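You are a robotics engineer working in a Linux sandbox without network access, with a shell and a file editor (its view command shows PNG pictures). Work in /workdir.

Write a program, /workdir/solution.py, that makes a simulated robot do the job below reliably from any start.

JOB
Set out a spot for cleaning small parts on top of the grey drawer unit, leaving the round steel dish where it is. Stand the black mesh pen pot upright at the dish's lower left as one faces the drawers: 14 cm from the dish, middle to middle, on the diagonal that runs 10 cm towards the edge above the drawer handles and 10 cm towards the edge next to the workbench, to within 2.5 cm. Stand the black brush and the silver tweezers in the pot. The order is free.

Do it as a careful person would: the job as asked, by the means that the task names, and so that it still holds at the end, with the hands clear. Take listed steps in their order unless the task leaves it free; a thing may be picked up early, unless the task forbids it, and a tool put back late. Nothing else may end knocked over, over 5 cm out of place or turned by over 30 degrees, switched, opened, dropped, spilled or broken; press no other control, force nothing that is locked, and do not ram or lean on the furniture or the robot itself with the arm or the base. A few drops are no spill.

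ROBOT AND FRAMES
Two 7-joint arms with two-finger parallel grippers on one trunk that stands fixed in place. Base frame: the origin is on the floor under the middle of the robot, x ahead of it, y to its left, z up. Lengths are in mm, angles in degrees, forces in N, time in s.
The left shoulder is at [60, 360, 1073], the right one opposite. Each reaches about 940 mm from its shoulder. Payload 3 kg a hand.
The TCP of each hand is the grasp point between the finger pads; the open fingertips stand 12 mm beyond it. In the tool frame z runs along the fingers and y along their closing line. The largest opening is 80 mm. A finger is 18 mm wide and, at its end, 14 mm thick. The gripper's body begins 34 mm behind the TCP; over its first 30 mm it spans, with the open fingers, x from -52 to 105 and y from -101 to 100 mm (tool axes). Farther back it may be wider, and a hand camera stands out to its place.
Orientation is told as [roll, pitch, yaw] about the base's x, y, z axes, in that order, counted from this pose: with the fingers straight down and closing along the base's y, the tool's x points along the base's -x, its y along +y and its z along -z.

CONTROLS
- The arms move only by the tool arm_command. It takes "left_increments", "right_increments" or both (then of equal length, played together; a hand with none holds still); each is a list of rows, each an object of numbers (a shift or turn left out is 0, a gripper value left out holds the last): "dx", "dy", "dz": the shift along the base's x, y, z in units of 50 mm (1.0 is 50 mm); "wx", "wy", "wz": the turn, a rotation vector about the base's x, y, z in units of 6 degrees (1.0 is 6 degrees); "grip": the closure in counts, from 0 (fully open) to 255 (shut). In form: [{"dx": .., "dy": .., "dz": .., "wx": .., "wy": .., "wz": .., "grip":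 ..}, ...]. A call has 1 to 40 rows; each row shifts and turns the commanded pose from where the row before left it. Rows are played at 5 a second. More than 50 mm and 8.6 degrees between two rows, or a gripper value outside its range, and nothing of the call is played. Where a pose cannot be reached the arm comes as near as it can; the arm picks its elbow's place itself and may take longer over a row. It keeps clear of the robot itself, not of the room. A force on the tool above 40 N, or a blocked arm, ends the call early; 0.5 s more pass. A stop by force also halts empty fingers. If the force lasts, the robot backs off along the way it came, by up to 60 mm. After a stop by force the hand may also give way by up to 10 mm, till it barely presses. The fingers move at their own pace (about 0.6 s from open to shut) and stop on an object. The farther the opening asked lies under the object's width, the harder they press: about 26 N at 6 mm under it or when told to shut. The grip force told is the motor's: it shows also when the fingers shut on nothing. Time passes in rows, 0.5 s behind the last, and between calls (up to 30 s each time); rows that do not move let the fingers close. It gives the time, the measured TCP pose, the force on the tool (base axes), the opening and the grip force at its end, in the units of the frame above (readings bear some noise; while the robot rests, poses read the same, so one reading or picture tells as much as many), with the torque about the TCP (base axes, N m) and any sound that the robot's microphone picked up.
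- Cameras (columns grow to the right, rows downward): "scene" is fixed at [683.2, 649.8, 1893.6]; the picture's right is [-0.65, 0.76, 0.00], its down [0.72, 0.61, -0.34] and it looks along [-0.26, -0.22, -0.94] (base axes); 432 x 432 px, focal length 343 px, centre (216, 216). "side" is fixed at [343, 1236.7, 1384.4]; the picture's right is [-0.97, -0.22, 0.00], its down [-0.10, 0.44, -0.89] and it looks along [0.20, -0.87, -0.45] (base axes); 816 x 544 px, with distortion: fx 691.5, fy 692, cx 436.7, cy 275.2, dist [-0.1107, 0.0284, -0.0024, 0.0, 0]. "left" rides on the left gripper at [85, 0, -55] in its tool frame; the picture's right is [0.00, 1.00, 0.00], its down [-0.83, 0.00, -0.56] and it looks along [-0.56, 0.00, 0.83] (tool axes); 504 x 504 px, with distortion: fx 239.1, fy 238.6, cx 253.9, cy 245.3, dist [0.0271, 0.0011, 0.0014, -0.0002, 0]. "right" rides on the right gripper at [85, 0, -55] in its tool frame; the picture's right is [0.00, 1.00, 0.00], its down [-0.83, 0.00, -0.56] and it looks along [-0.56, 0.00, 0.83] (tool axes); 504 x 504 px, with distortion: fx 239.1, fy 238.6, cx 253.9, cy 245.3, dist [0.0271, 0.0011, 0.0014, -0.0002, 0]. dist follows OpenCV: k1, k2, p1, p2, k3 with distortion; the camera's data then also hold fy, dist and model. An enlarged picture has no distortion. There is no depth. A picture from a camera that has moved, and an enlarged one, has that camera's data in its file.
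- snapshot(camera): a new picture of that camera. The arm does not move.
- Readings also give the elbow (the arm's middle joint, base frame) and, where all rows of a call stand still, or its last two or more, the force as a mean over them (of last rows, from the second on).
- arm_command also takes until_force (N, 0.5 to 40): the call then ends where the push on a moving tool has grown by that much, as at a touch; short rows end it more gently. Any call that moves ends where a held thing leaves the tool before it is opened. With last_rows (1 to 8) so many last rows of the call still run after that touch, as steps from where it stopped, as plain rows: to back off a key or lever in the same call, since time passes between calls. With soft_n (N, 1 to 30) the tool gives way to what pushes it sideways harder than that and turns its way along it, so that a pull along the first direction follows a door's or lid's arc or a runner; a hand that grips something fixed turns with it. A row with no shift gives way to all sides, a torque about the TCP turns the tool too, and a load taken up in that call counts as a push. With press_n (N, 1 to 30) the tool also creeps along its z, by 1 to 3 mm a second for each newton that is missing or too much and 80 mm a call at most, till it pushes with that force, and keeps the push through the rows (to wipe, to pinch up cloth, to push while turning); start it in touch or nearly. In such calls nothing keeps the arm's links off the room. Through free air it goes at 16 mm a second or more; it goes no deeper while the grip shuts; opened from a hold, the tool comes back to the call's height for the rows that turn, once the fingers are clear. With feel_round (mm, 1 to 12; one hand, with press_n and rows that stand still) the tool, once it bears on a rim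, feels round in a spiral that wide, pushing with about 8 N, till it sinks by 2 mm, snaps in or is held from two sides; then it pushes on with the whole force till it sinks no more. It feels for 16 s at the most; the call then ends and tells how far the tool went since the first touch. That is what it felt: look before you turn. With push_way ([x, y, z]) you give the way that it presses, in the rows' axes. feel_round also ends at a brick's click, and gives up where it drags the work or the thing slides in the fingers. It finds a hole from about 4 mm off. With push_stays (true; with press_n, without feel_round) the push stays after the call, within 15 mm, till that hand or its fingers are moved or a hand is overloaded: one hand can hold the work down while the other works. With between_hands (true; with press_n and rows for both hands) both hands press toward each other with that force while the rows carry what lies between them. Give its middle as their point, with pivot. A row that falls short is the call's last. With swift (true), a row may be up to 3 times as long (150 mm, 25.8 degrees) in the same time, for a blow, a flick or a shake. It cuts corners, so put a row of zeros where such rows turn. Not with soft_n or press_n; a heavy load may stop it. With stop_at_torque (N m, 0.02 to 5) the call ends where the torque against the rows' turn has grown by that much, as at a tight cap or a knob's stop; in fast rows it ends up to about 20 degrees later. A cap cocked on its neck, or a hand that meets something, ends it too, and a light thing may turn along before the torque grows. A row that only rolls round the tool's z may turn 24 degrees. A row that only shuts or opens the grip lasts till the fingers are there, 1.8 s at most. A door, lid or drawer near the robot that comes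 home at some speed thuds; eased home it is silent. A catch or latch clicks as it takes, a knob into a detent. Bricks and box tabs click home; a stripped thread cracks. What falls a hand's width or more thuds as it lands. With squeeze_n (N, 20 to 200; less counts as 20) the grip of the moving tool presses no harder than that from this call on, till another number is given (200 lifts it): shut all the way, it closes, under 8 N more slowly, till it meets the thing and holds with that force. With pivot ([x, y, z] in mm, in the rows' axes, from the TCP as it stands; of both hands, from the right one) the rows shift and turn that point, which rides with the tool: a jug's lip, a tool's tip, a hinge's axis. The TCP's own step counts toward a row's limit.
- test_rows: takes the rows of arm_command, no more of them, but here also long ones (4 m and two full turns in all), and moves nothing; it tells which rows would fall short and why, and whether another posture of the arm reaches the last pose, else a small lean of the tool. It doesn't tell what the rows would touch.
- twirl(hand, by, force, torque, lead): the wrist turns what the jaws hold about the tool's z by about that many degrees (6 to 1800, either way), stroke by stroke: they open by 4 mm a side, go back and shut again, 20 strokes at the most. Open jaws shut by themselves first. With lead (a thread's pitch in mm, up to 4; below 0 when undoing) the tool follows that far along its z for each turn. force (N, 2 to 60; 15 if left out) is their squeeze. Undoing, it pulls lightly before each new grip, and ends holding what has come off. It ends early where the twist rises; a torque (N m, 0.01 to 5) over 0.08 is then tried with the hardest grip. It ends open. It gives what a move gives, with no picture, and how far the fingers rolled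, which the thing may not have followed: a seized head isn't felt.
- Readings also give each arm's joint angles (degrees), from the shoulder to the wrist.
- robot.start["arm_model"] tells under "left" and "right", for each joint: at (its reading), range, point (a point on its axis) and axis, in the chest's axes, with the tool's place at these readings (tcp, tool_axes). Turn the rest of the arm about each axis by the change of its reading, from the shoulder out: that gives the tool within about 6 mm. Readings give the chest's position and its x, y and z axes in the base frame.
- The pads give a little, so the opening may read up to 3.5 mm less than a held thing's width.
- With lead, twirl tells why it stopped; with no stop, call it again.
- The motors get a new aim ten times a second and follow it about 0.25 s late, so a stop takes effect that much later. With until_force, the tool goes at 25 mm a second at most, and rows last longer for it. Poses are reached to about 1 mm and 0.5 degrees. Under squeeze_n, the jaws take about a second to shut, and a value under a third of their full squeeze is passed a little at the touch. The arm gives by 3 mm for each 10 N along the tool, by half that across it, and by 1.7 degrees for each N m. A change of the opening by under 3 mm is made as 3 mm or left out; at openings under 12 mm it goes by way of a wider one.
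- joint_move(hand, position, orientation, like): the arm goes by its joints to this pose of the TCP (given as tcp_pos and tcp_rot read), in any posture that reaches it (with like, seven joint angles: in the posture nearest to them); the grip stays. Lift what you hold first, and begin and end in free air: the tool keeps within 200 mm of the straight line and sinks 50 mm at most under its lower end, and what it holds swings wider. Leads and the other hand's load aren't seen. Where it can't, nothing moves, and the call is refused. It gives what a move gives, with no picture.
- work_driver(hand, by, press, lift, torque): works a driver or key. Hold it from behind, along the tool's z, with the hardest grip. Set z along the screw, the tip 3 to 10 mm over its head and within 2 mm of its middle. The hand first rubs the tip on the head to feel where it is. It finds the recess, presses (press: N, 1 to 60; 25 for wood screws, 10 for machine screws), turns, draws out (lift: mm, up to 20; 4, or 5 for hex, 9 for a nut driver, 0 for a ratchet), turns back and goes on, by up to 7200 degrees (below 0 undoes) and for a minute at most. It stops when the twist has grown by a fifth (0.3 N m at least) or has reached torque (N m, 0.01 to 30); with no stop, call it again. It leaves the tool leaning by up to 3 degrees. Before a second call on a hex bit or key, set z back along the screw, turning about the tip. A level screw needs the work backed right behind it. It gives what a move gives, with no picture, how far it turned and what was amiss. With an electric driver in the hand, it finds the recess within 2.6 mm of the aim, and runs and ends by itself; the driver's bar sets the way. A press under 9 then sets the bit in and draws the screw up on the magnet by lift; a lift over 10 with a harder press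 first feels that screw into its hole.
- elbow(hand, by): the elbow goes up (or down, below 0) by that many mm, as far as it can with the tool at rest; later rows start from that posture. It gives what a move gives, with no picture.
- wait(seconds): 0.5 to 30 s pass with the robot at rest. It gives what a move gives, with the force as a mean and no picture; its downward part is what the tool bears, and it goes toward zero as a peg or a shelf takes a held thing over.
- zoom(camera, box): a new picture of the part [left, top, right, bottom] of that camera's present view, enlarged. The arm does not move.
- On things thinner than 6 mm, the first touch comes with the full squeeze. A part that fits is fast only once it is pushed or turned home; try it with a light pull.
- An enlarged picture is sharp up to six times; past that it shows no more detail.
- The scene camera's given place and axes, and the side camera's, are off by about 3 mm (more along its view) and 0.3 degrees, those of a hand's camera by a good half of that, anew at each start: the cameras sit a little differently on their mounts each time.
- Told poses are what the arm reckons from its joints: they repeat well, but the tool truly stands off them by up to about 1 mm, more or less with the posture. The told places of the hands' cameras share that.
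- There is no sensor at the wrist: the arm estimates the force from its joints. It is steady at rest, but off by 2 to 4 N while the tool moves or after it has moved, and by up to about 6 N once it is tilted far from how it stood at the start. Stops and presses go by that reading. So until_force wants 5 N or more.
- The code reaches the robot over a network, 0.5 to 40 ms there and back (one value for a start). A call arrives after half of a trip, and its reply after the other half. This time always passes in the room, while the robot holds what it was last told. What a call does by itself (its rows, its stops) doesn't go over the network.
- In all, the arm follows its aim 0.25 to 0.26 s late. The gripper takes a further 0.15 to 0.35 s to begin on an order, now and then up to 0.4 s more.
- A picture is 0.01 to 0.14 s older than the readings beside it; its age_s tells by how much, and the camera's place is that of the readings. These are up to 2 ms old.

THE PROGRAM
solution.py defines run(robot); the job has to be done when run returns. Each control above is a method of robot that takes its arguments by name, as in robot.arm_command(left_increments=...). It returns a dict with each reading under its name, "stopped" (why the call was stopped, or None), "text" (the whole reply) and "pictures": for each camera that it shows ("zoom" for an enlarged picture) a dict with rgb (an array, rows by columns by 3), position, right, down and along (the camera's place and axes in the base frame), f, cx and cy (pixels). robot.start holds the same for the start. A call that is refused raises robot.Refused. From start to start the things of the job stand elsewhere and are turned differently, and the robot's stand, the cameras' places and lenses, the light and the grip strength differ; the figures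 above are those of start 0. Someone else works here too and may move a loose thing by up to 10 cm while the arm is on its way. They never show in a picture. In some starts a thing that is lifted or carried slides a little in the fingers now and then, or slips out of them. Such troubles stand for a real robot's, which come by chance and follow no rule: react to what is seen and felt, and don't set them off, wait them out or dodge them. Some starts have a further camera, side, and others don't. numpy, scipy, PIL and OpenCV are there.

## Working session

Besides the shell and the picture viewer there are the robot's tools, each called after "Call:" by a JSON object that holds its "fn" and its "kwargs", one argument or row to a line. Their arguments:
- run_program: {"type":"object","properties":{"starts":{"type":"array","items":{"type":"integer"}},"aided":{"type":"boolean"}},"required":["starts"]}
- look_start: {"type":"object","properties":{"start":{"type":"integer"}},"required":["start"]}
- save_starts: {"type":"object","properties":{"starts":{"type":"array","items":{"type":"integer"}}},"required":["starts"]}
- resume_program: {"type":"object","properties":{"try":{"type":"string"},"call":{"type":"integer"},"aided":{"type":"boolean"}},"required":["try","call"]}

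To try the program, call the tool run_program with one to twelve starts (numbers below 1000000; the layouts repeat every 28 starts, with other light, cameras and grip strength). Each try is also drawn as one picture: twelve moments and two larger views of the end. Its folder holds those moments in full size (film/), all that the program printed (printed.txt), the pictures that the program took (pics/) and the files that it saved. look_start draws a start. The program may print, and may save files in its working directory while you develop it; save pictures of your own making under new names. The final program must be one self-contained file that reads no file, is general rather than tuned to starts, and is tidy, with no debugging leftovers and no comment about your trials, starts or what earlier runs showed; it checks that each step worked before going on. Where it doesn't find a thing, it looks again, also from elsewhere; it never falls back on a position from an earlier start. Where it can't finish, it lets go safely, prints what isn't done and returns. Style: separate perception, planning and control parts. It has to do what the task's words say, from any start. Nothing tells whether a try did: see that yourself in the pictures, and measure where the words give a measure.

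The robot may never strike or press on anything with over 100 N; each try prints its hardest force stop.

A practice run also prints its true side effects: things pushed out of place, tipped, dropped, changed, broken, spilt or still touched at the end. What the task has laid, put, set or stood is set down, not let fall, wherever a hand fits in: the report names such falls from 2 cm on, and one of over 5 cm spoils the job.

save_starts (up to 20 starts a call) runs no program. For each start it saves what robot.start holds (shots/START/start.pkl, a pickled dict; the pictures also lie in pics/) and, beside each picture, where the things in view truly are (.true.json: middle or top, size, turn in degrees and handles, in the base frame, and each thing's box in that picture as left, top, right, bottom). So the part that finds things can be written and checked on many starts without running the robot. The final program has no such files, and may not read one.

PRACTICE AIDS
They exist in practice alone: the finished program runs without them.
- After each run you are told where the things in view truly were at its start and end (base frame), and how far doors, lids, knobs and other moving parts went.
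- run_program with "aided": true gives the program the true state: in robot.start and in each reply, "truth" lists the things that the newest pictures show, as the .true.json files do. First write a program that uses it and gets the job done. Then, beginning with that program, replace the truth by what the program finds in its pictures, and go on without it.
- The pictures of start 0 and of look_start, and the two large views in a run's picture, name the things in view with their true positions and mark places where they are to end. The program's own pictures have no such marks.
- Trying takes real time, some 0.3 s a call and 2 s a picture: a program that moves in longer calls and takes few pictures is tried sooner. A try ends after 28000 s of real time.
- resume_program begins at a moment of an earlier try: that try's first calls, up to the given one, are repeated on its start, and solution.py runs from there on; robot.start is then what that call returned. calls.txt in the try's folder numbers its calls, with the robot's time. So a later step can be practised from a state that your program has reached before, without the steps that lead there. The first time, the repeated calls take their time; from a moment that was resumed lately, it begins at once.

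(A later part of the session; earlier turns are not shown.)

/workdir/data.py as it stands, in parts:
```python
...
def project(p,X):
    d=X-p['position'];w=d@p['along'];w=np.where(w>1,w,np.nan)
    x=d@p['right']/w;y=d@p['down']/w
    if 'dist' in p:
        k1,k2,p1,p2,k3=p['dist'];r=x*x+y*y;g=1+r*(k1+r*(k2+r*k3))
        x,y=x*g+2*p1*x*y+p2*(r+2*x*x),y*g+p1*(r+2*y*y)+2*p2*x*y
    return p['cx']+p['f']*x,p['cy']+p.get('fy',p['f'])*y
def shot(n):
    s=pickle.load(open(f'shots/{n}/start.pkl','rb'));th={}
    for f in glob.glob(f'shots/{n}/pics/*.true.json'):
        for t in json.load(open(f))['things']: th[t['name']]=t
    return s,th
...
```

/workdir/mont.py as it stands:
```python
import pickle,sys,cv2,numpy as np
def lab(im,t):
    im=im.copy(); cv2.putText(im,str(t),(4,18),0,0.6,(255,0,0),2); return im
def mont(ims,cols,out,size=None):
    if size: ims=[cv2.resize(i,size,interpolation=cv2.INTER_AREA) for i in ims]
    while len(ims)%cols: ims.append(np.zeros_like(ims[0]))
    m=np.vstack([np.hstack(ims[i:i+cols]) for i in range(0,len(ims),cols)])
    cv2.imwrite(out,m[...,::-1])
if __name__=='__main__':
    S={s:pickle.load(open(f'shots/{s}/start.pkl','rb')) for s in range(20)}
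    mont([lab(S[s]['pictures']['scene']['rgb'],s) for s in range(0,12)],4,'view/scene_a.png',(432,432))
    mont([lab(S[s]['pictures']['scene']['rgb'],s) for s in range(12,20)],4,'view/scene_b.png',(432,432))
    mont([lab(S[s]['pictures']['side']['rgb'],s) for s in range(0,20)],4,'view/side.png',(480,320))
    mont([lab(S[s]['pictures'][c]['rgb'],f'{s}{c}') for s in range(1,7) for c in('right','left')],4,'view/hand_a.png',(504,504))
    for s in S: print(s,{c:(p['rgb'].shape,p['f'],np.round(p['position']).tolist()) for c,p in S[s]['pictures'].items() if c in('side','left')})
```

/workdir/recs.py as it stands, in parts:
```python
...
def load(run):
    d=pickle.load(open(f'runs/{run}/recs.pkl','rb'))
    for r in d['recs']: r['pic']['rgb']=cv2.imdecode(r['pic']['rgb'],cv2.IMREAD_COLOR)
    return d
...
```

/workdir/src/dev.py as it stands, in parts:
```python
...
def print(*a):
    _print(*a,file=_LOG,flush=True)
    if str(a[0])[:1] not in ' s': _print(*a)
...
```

View /workdir/view/a.png

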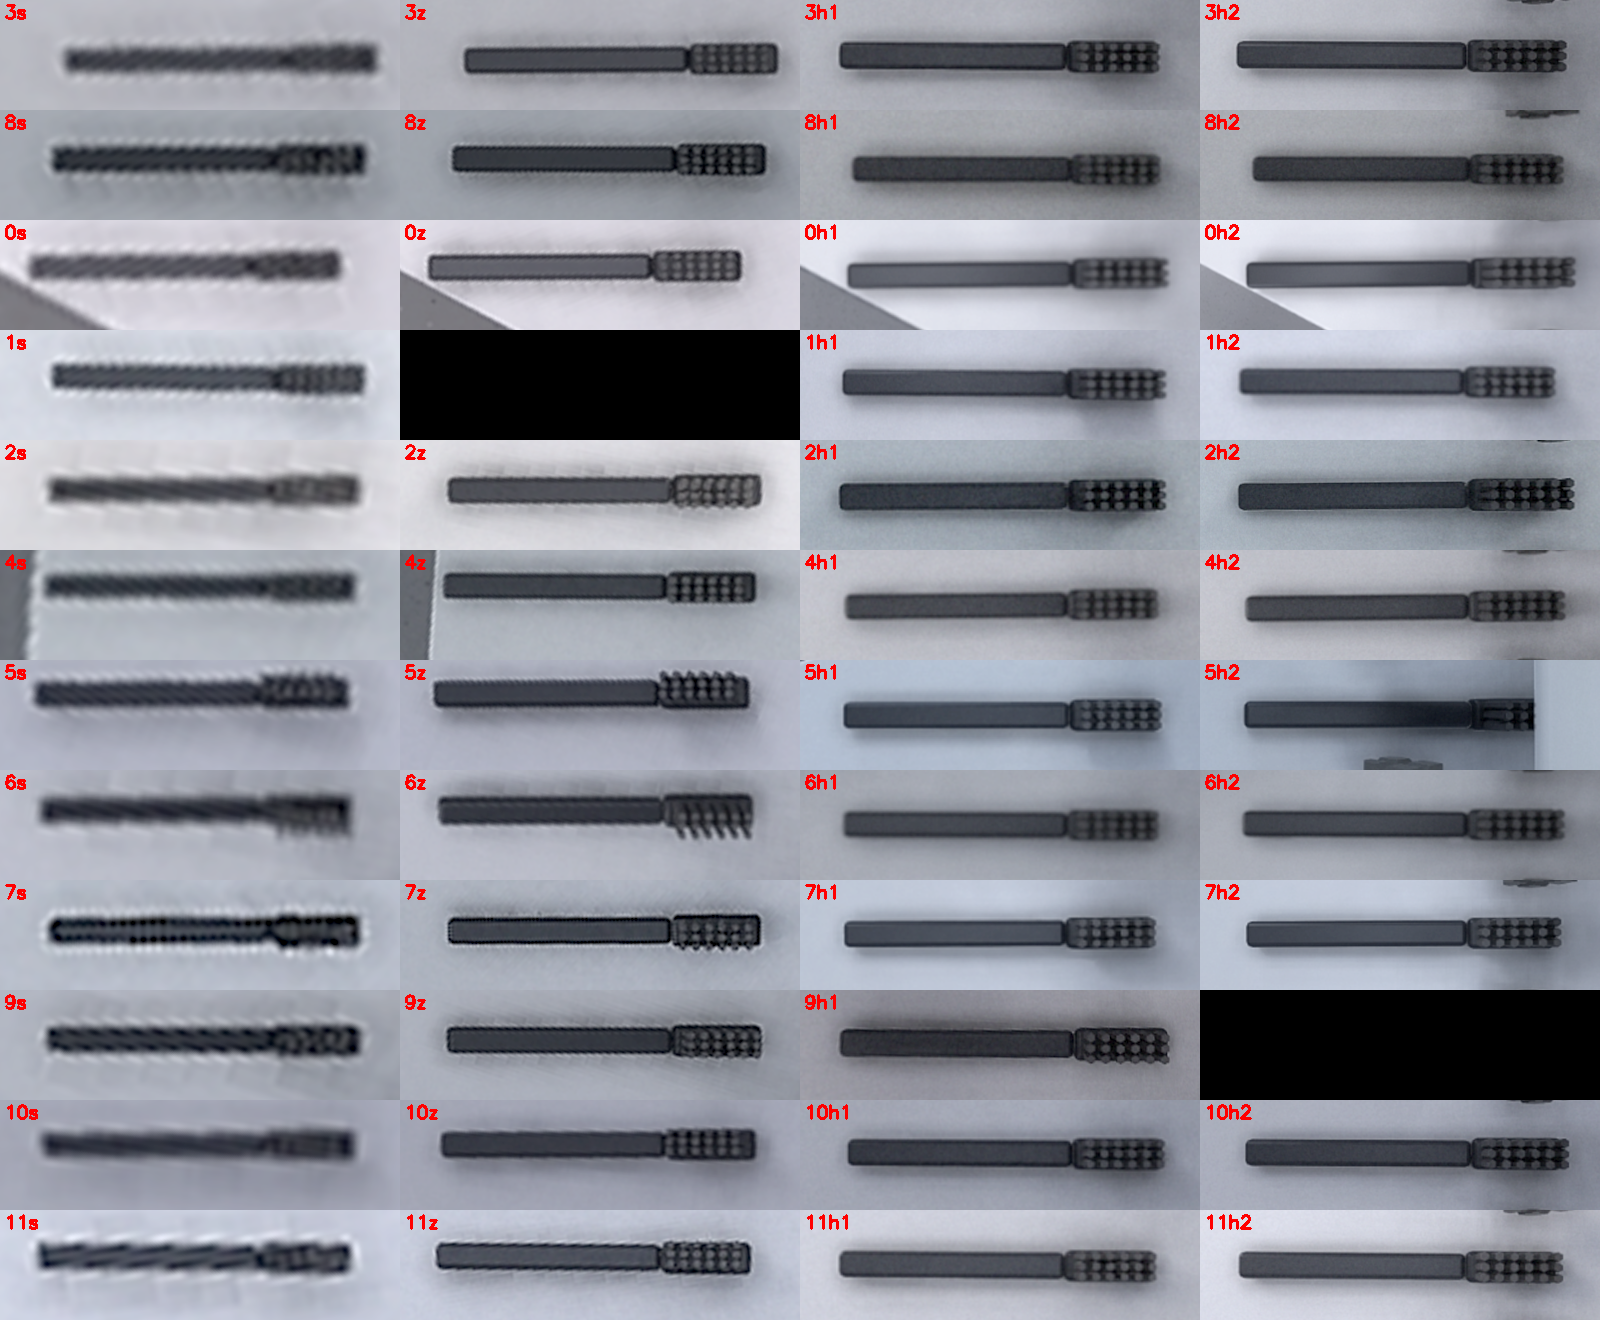

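```bash
cd /workdir && grep -h -B3 -A3 "left the tool" runs/004_start1/log.txt runs/004_start7/log.txt | cut -c1-210; cat > t5.py <<'E'
import cv2,numpy as np,recs,data
from mont import mont,lab
A=[]
for run in data.RUNS[3:]:
    d=recs.load(run);last={}
    for i,r in enumerate(d['recs']):
        for t in r['truth']:
            if t['name'] in('pen pot','tweezers','antistatic brush','steel parts dish'):
                c=np.array(t['centre']);p=last.get(t['name'])
                if p is not None and abs(c[2]-p[0][2])<2 and c[2]<852 and np.hypot(*(c-p[0])[:2])>8 and min(r['reading']['left_opening'],r['reading']['right_opening'])>20: print(run,i,r['cam'],t['name'],p[0],p[1],'->',c,t['yaw'])
                last[t['name']]=(c,t['yaw'])
    Z=[r for r in d['recs'] if r['zoom']]
    for r in Z[-2:]:
        T={x['name']:x for x in r['truth']}
        if 'pen pot' not in T: continue
        u,v=data.project(r['pic'],np.array([*T['pen pot']['centre'][:2],860.]))
        A.append(lab(cv2.resize(cv2.getRectSubPix(r['pic']['rgb'],(130,130),(float(u),float(v))),(260,260),interpolation=cv2.INTER_CUBIC),run[9:]))
mont(A,6,'view/a.png')
E
python t5.py
```

```text
   then at 0.10798754137272226
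 t=38.1 r n=1  pose=[470.6, -161.9, 816.1, 135.4, -0.2, 35.0] q=[28, 16, 4, 142, -74, 36, -37] F=[1.8, 0.5, 2.6] open=2.6  
   held tweezers [506.0, -197.0, 803.0] -45.0 0 in tool [33.3  0.2 39.3] open 2.6
 t=39.3 r n=3  pose=[469.5, -161.9, 846.2, 135.4, -0.2, 34.9] q=[27, 11, 5, 144, -69, 38, -42] F=[1.3, -0.5, 0.8] open=0.0 STOP stopped in row 3 (right hand): the held thing left the tool 
Setback: the right hand did not arrive (stopped in row 3 (right hand): the held thing left the tool; the commanded pose is now the measured one)
 t=40.2 r n=1  pose=[469.5, -161.9, 846.2, 135.4, -0.2, 34.9] q=[27, 11, 5, 144, -69, 38, -42] F=[1.3, -0.5, 0.8] open=25.0  
 plans 4 [('r', 0.3), ('r', 0.47), ('r', 0.78), ('r', 0.96)] -> [0] cpu 1.1
 t=45.1 r n=22  pose=[329.3, -379.8, 1178.8, -0.1, 0.0, -0.1] q=[1, -54, -3, 147, -3, 87, -1] F=[0.9, 1.5, -1.2] open=35.8  
--
 t=40.2 l n=3  pose=[418.8, 9.8, 844.0, -118.5, 0.1, -0.3] q=[40, 16, 4, 137, -2, 27, -73] F=[-1.3, 0.1, -1.0] open=8.0  
   held tweezers [403.0, -21.0, 834.0] 62.0 1 in tool [-34.6   0.8  10.2] open 8.0
 plans 24 [('l', 0.38), ('l', 0.47), ('l', 0.61), ('l', 0.64)] -> [0] cpu 1.6
 t=43.2 l n=15  pose=[375.6, -84.4, 869.6, -166.1, -0.1, 0.0] q=[40, 18, 14, 128, -8, 34, -106] F=[-0.1, 1.3, -2.3] open=0.0 STOP stopped in row 12 (left hand): the held thing left the tool 
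Setback: the left hand did not arrive (stopped in row 12 (left hand): the held thing left the tool; the commanded pose is now the measured one)
 t=44.3 l n=1  pose=[375.7, -84.5, 869.4, -166.1, -0.1, 0.0] q=[40, 18, 14, 128, -8, 34, -106] F=[-0.4, 1.1, -1.7] open=25.0  
 plans 4 [('l', 0.33), ('l', 0.47), ('l', 0.81), ('l', 0.96)] -> [0] cpu 1.6
 t=49.9 l n=25  pose=[328.9, 379.7, 1180.3, 0.3, -0.4, -0.1] q=[-8, -54, 2, 147, 2, 87, -7] F=[1.1, -0.8, -0.2] open=36.0  
004_start5 22 right antistatic brush [713. 135. 809.] 156.0 -> [658. 154. 809.] 156.0
004_start6 22 right antistatic brush [ 836. -316.  809.] -98.0 -> [ 765. -291.  809.] -109.0
004_start6 23 scene antistatic brush [ 765. -291.  809.] -109.0 -> [ 756. -287.  809.] -109.0
004_start7 12 left tweezers [457.  51. 803.] 63.0 -> [415.   6. 803.] 61.0
004_start10 22 left antistatic brush [724.  75. 809.] -175.0 -> [656. 103. 809.] -175.0
004_start10 23 scene antistatic brush [656. 103. 809.] -175.0 -> [648. 105. 809.] -175.0
004_start13 22 left antistatic brush [700. 169. 809.] 129.0 -> [649. 199. 809.] 130.0
```

View /workdir/view/a.png

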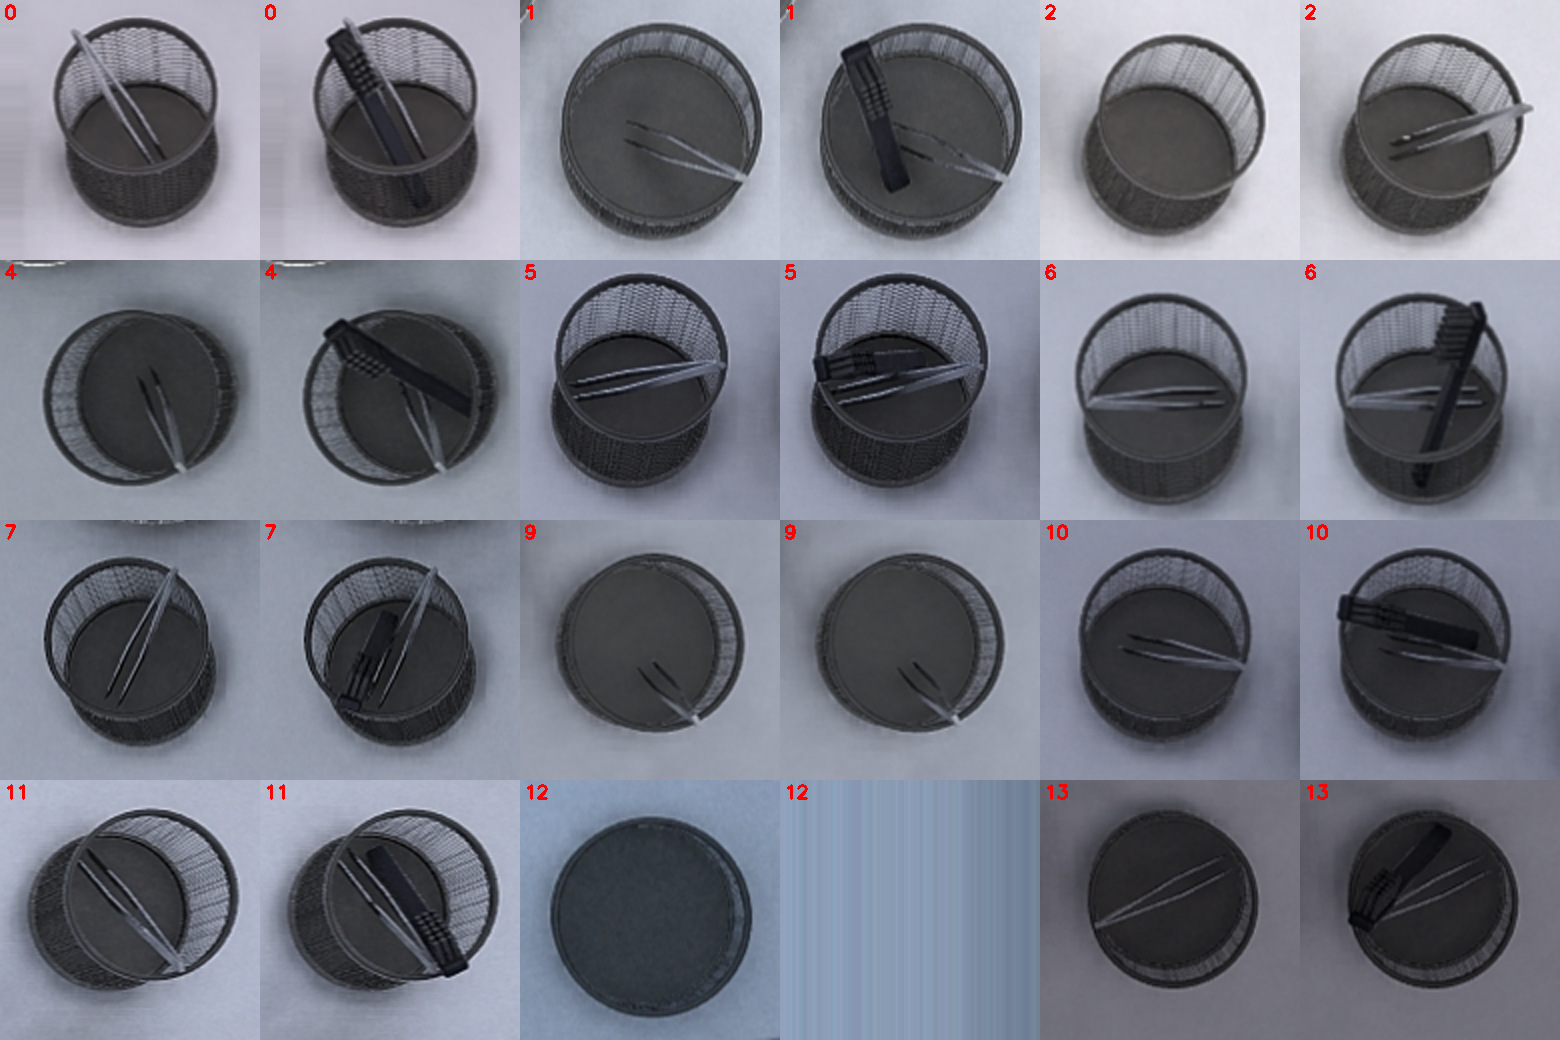

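```bash
cd /workdir && cat > t6.py <<'E'
import cv2,numpy as np,recs,data
from mont import mont,lab
A=[]
def crop(p,c,z,h=85,s=.9):
    f,l=np.meshgrid(np.arange(-h,h,s),np.arange(-h,h,s));X=np.dstack([c[0]+f,c[1]+l,f*0+z])
    U,V=data.project(p,X)
    if not(np.isfinite(U).all() and U.min()>-20 and V.min()>-20 and U.max()<p['rgb'].shape[1]+20 and V.max()<p['rgb'].shape[0]*(.75 if 'dist' in p else 1.05)):return None
    return cv2.remap(p['rgb'],(U-.5).astype('f4'),(V-.5).astype('f4'),cv2.INTER_CUBIC)
for run in data.RUNS[1:]:
    d=recs.load(run);T={t['name']:t for r in d['recs'] for t in r['truth']}
    if 'steel parts dish' not in T: continue
    c=T['steel parts dish']['centre'];got={}
    for r in d['recs']:
        im=crop(r['pic'],c,830)
        if im is not None: got.setdefault('z' if r['zoom'] else 's' if r['cam']=='scene' else 'h' if 'h' not in got else 'h2',im)
    A+=[lab(got.get(k,np.zeros((189,189,3),'u1')),run[9:]+k) for k in('s','z','h')]
mont(A,9,'view/a.png')
B=[]
for n in range(20):
    s,T=data.shot(n);u=T['top of the drawer unit'];a=np.radians(u['yaw']);F=np.array([np.cos(a),np.sin(a),0]);L=np.array([F[1],-F[0],0])
    f,l=np.meshgrid(np.arange(-420,560,3.),np.arange(620,-400,-3.),indexing='ij');X=np.array(u['top'])+f[...,None]*F+l[...,None]*L
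    U,V=data.project(s['pictures']['scene'],X)
    im=cv2.remap(s['pictures']['scene']['rgb'],(U-.5).astype('f4'),(V-.5).astype('f4'),cv2.INTER_CUBIC);B.append(lab(im,n))
mont(B,5,'view/b.png')
E
python t6.py
```

```text
(no output)
```

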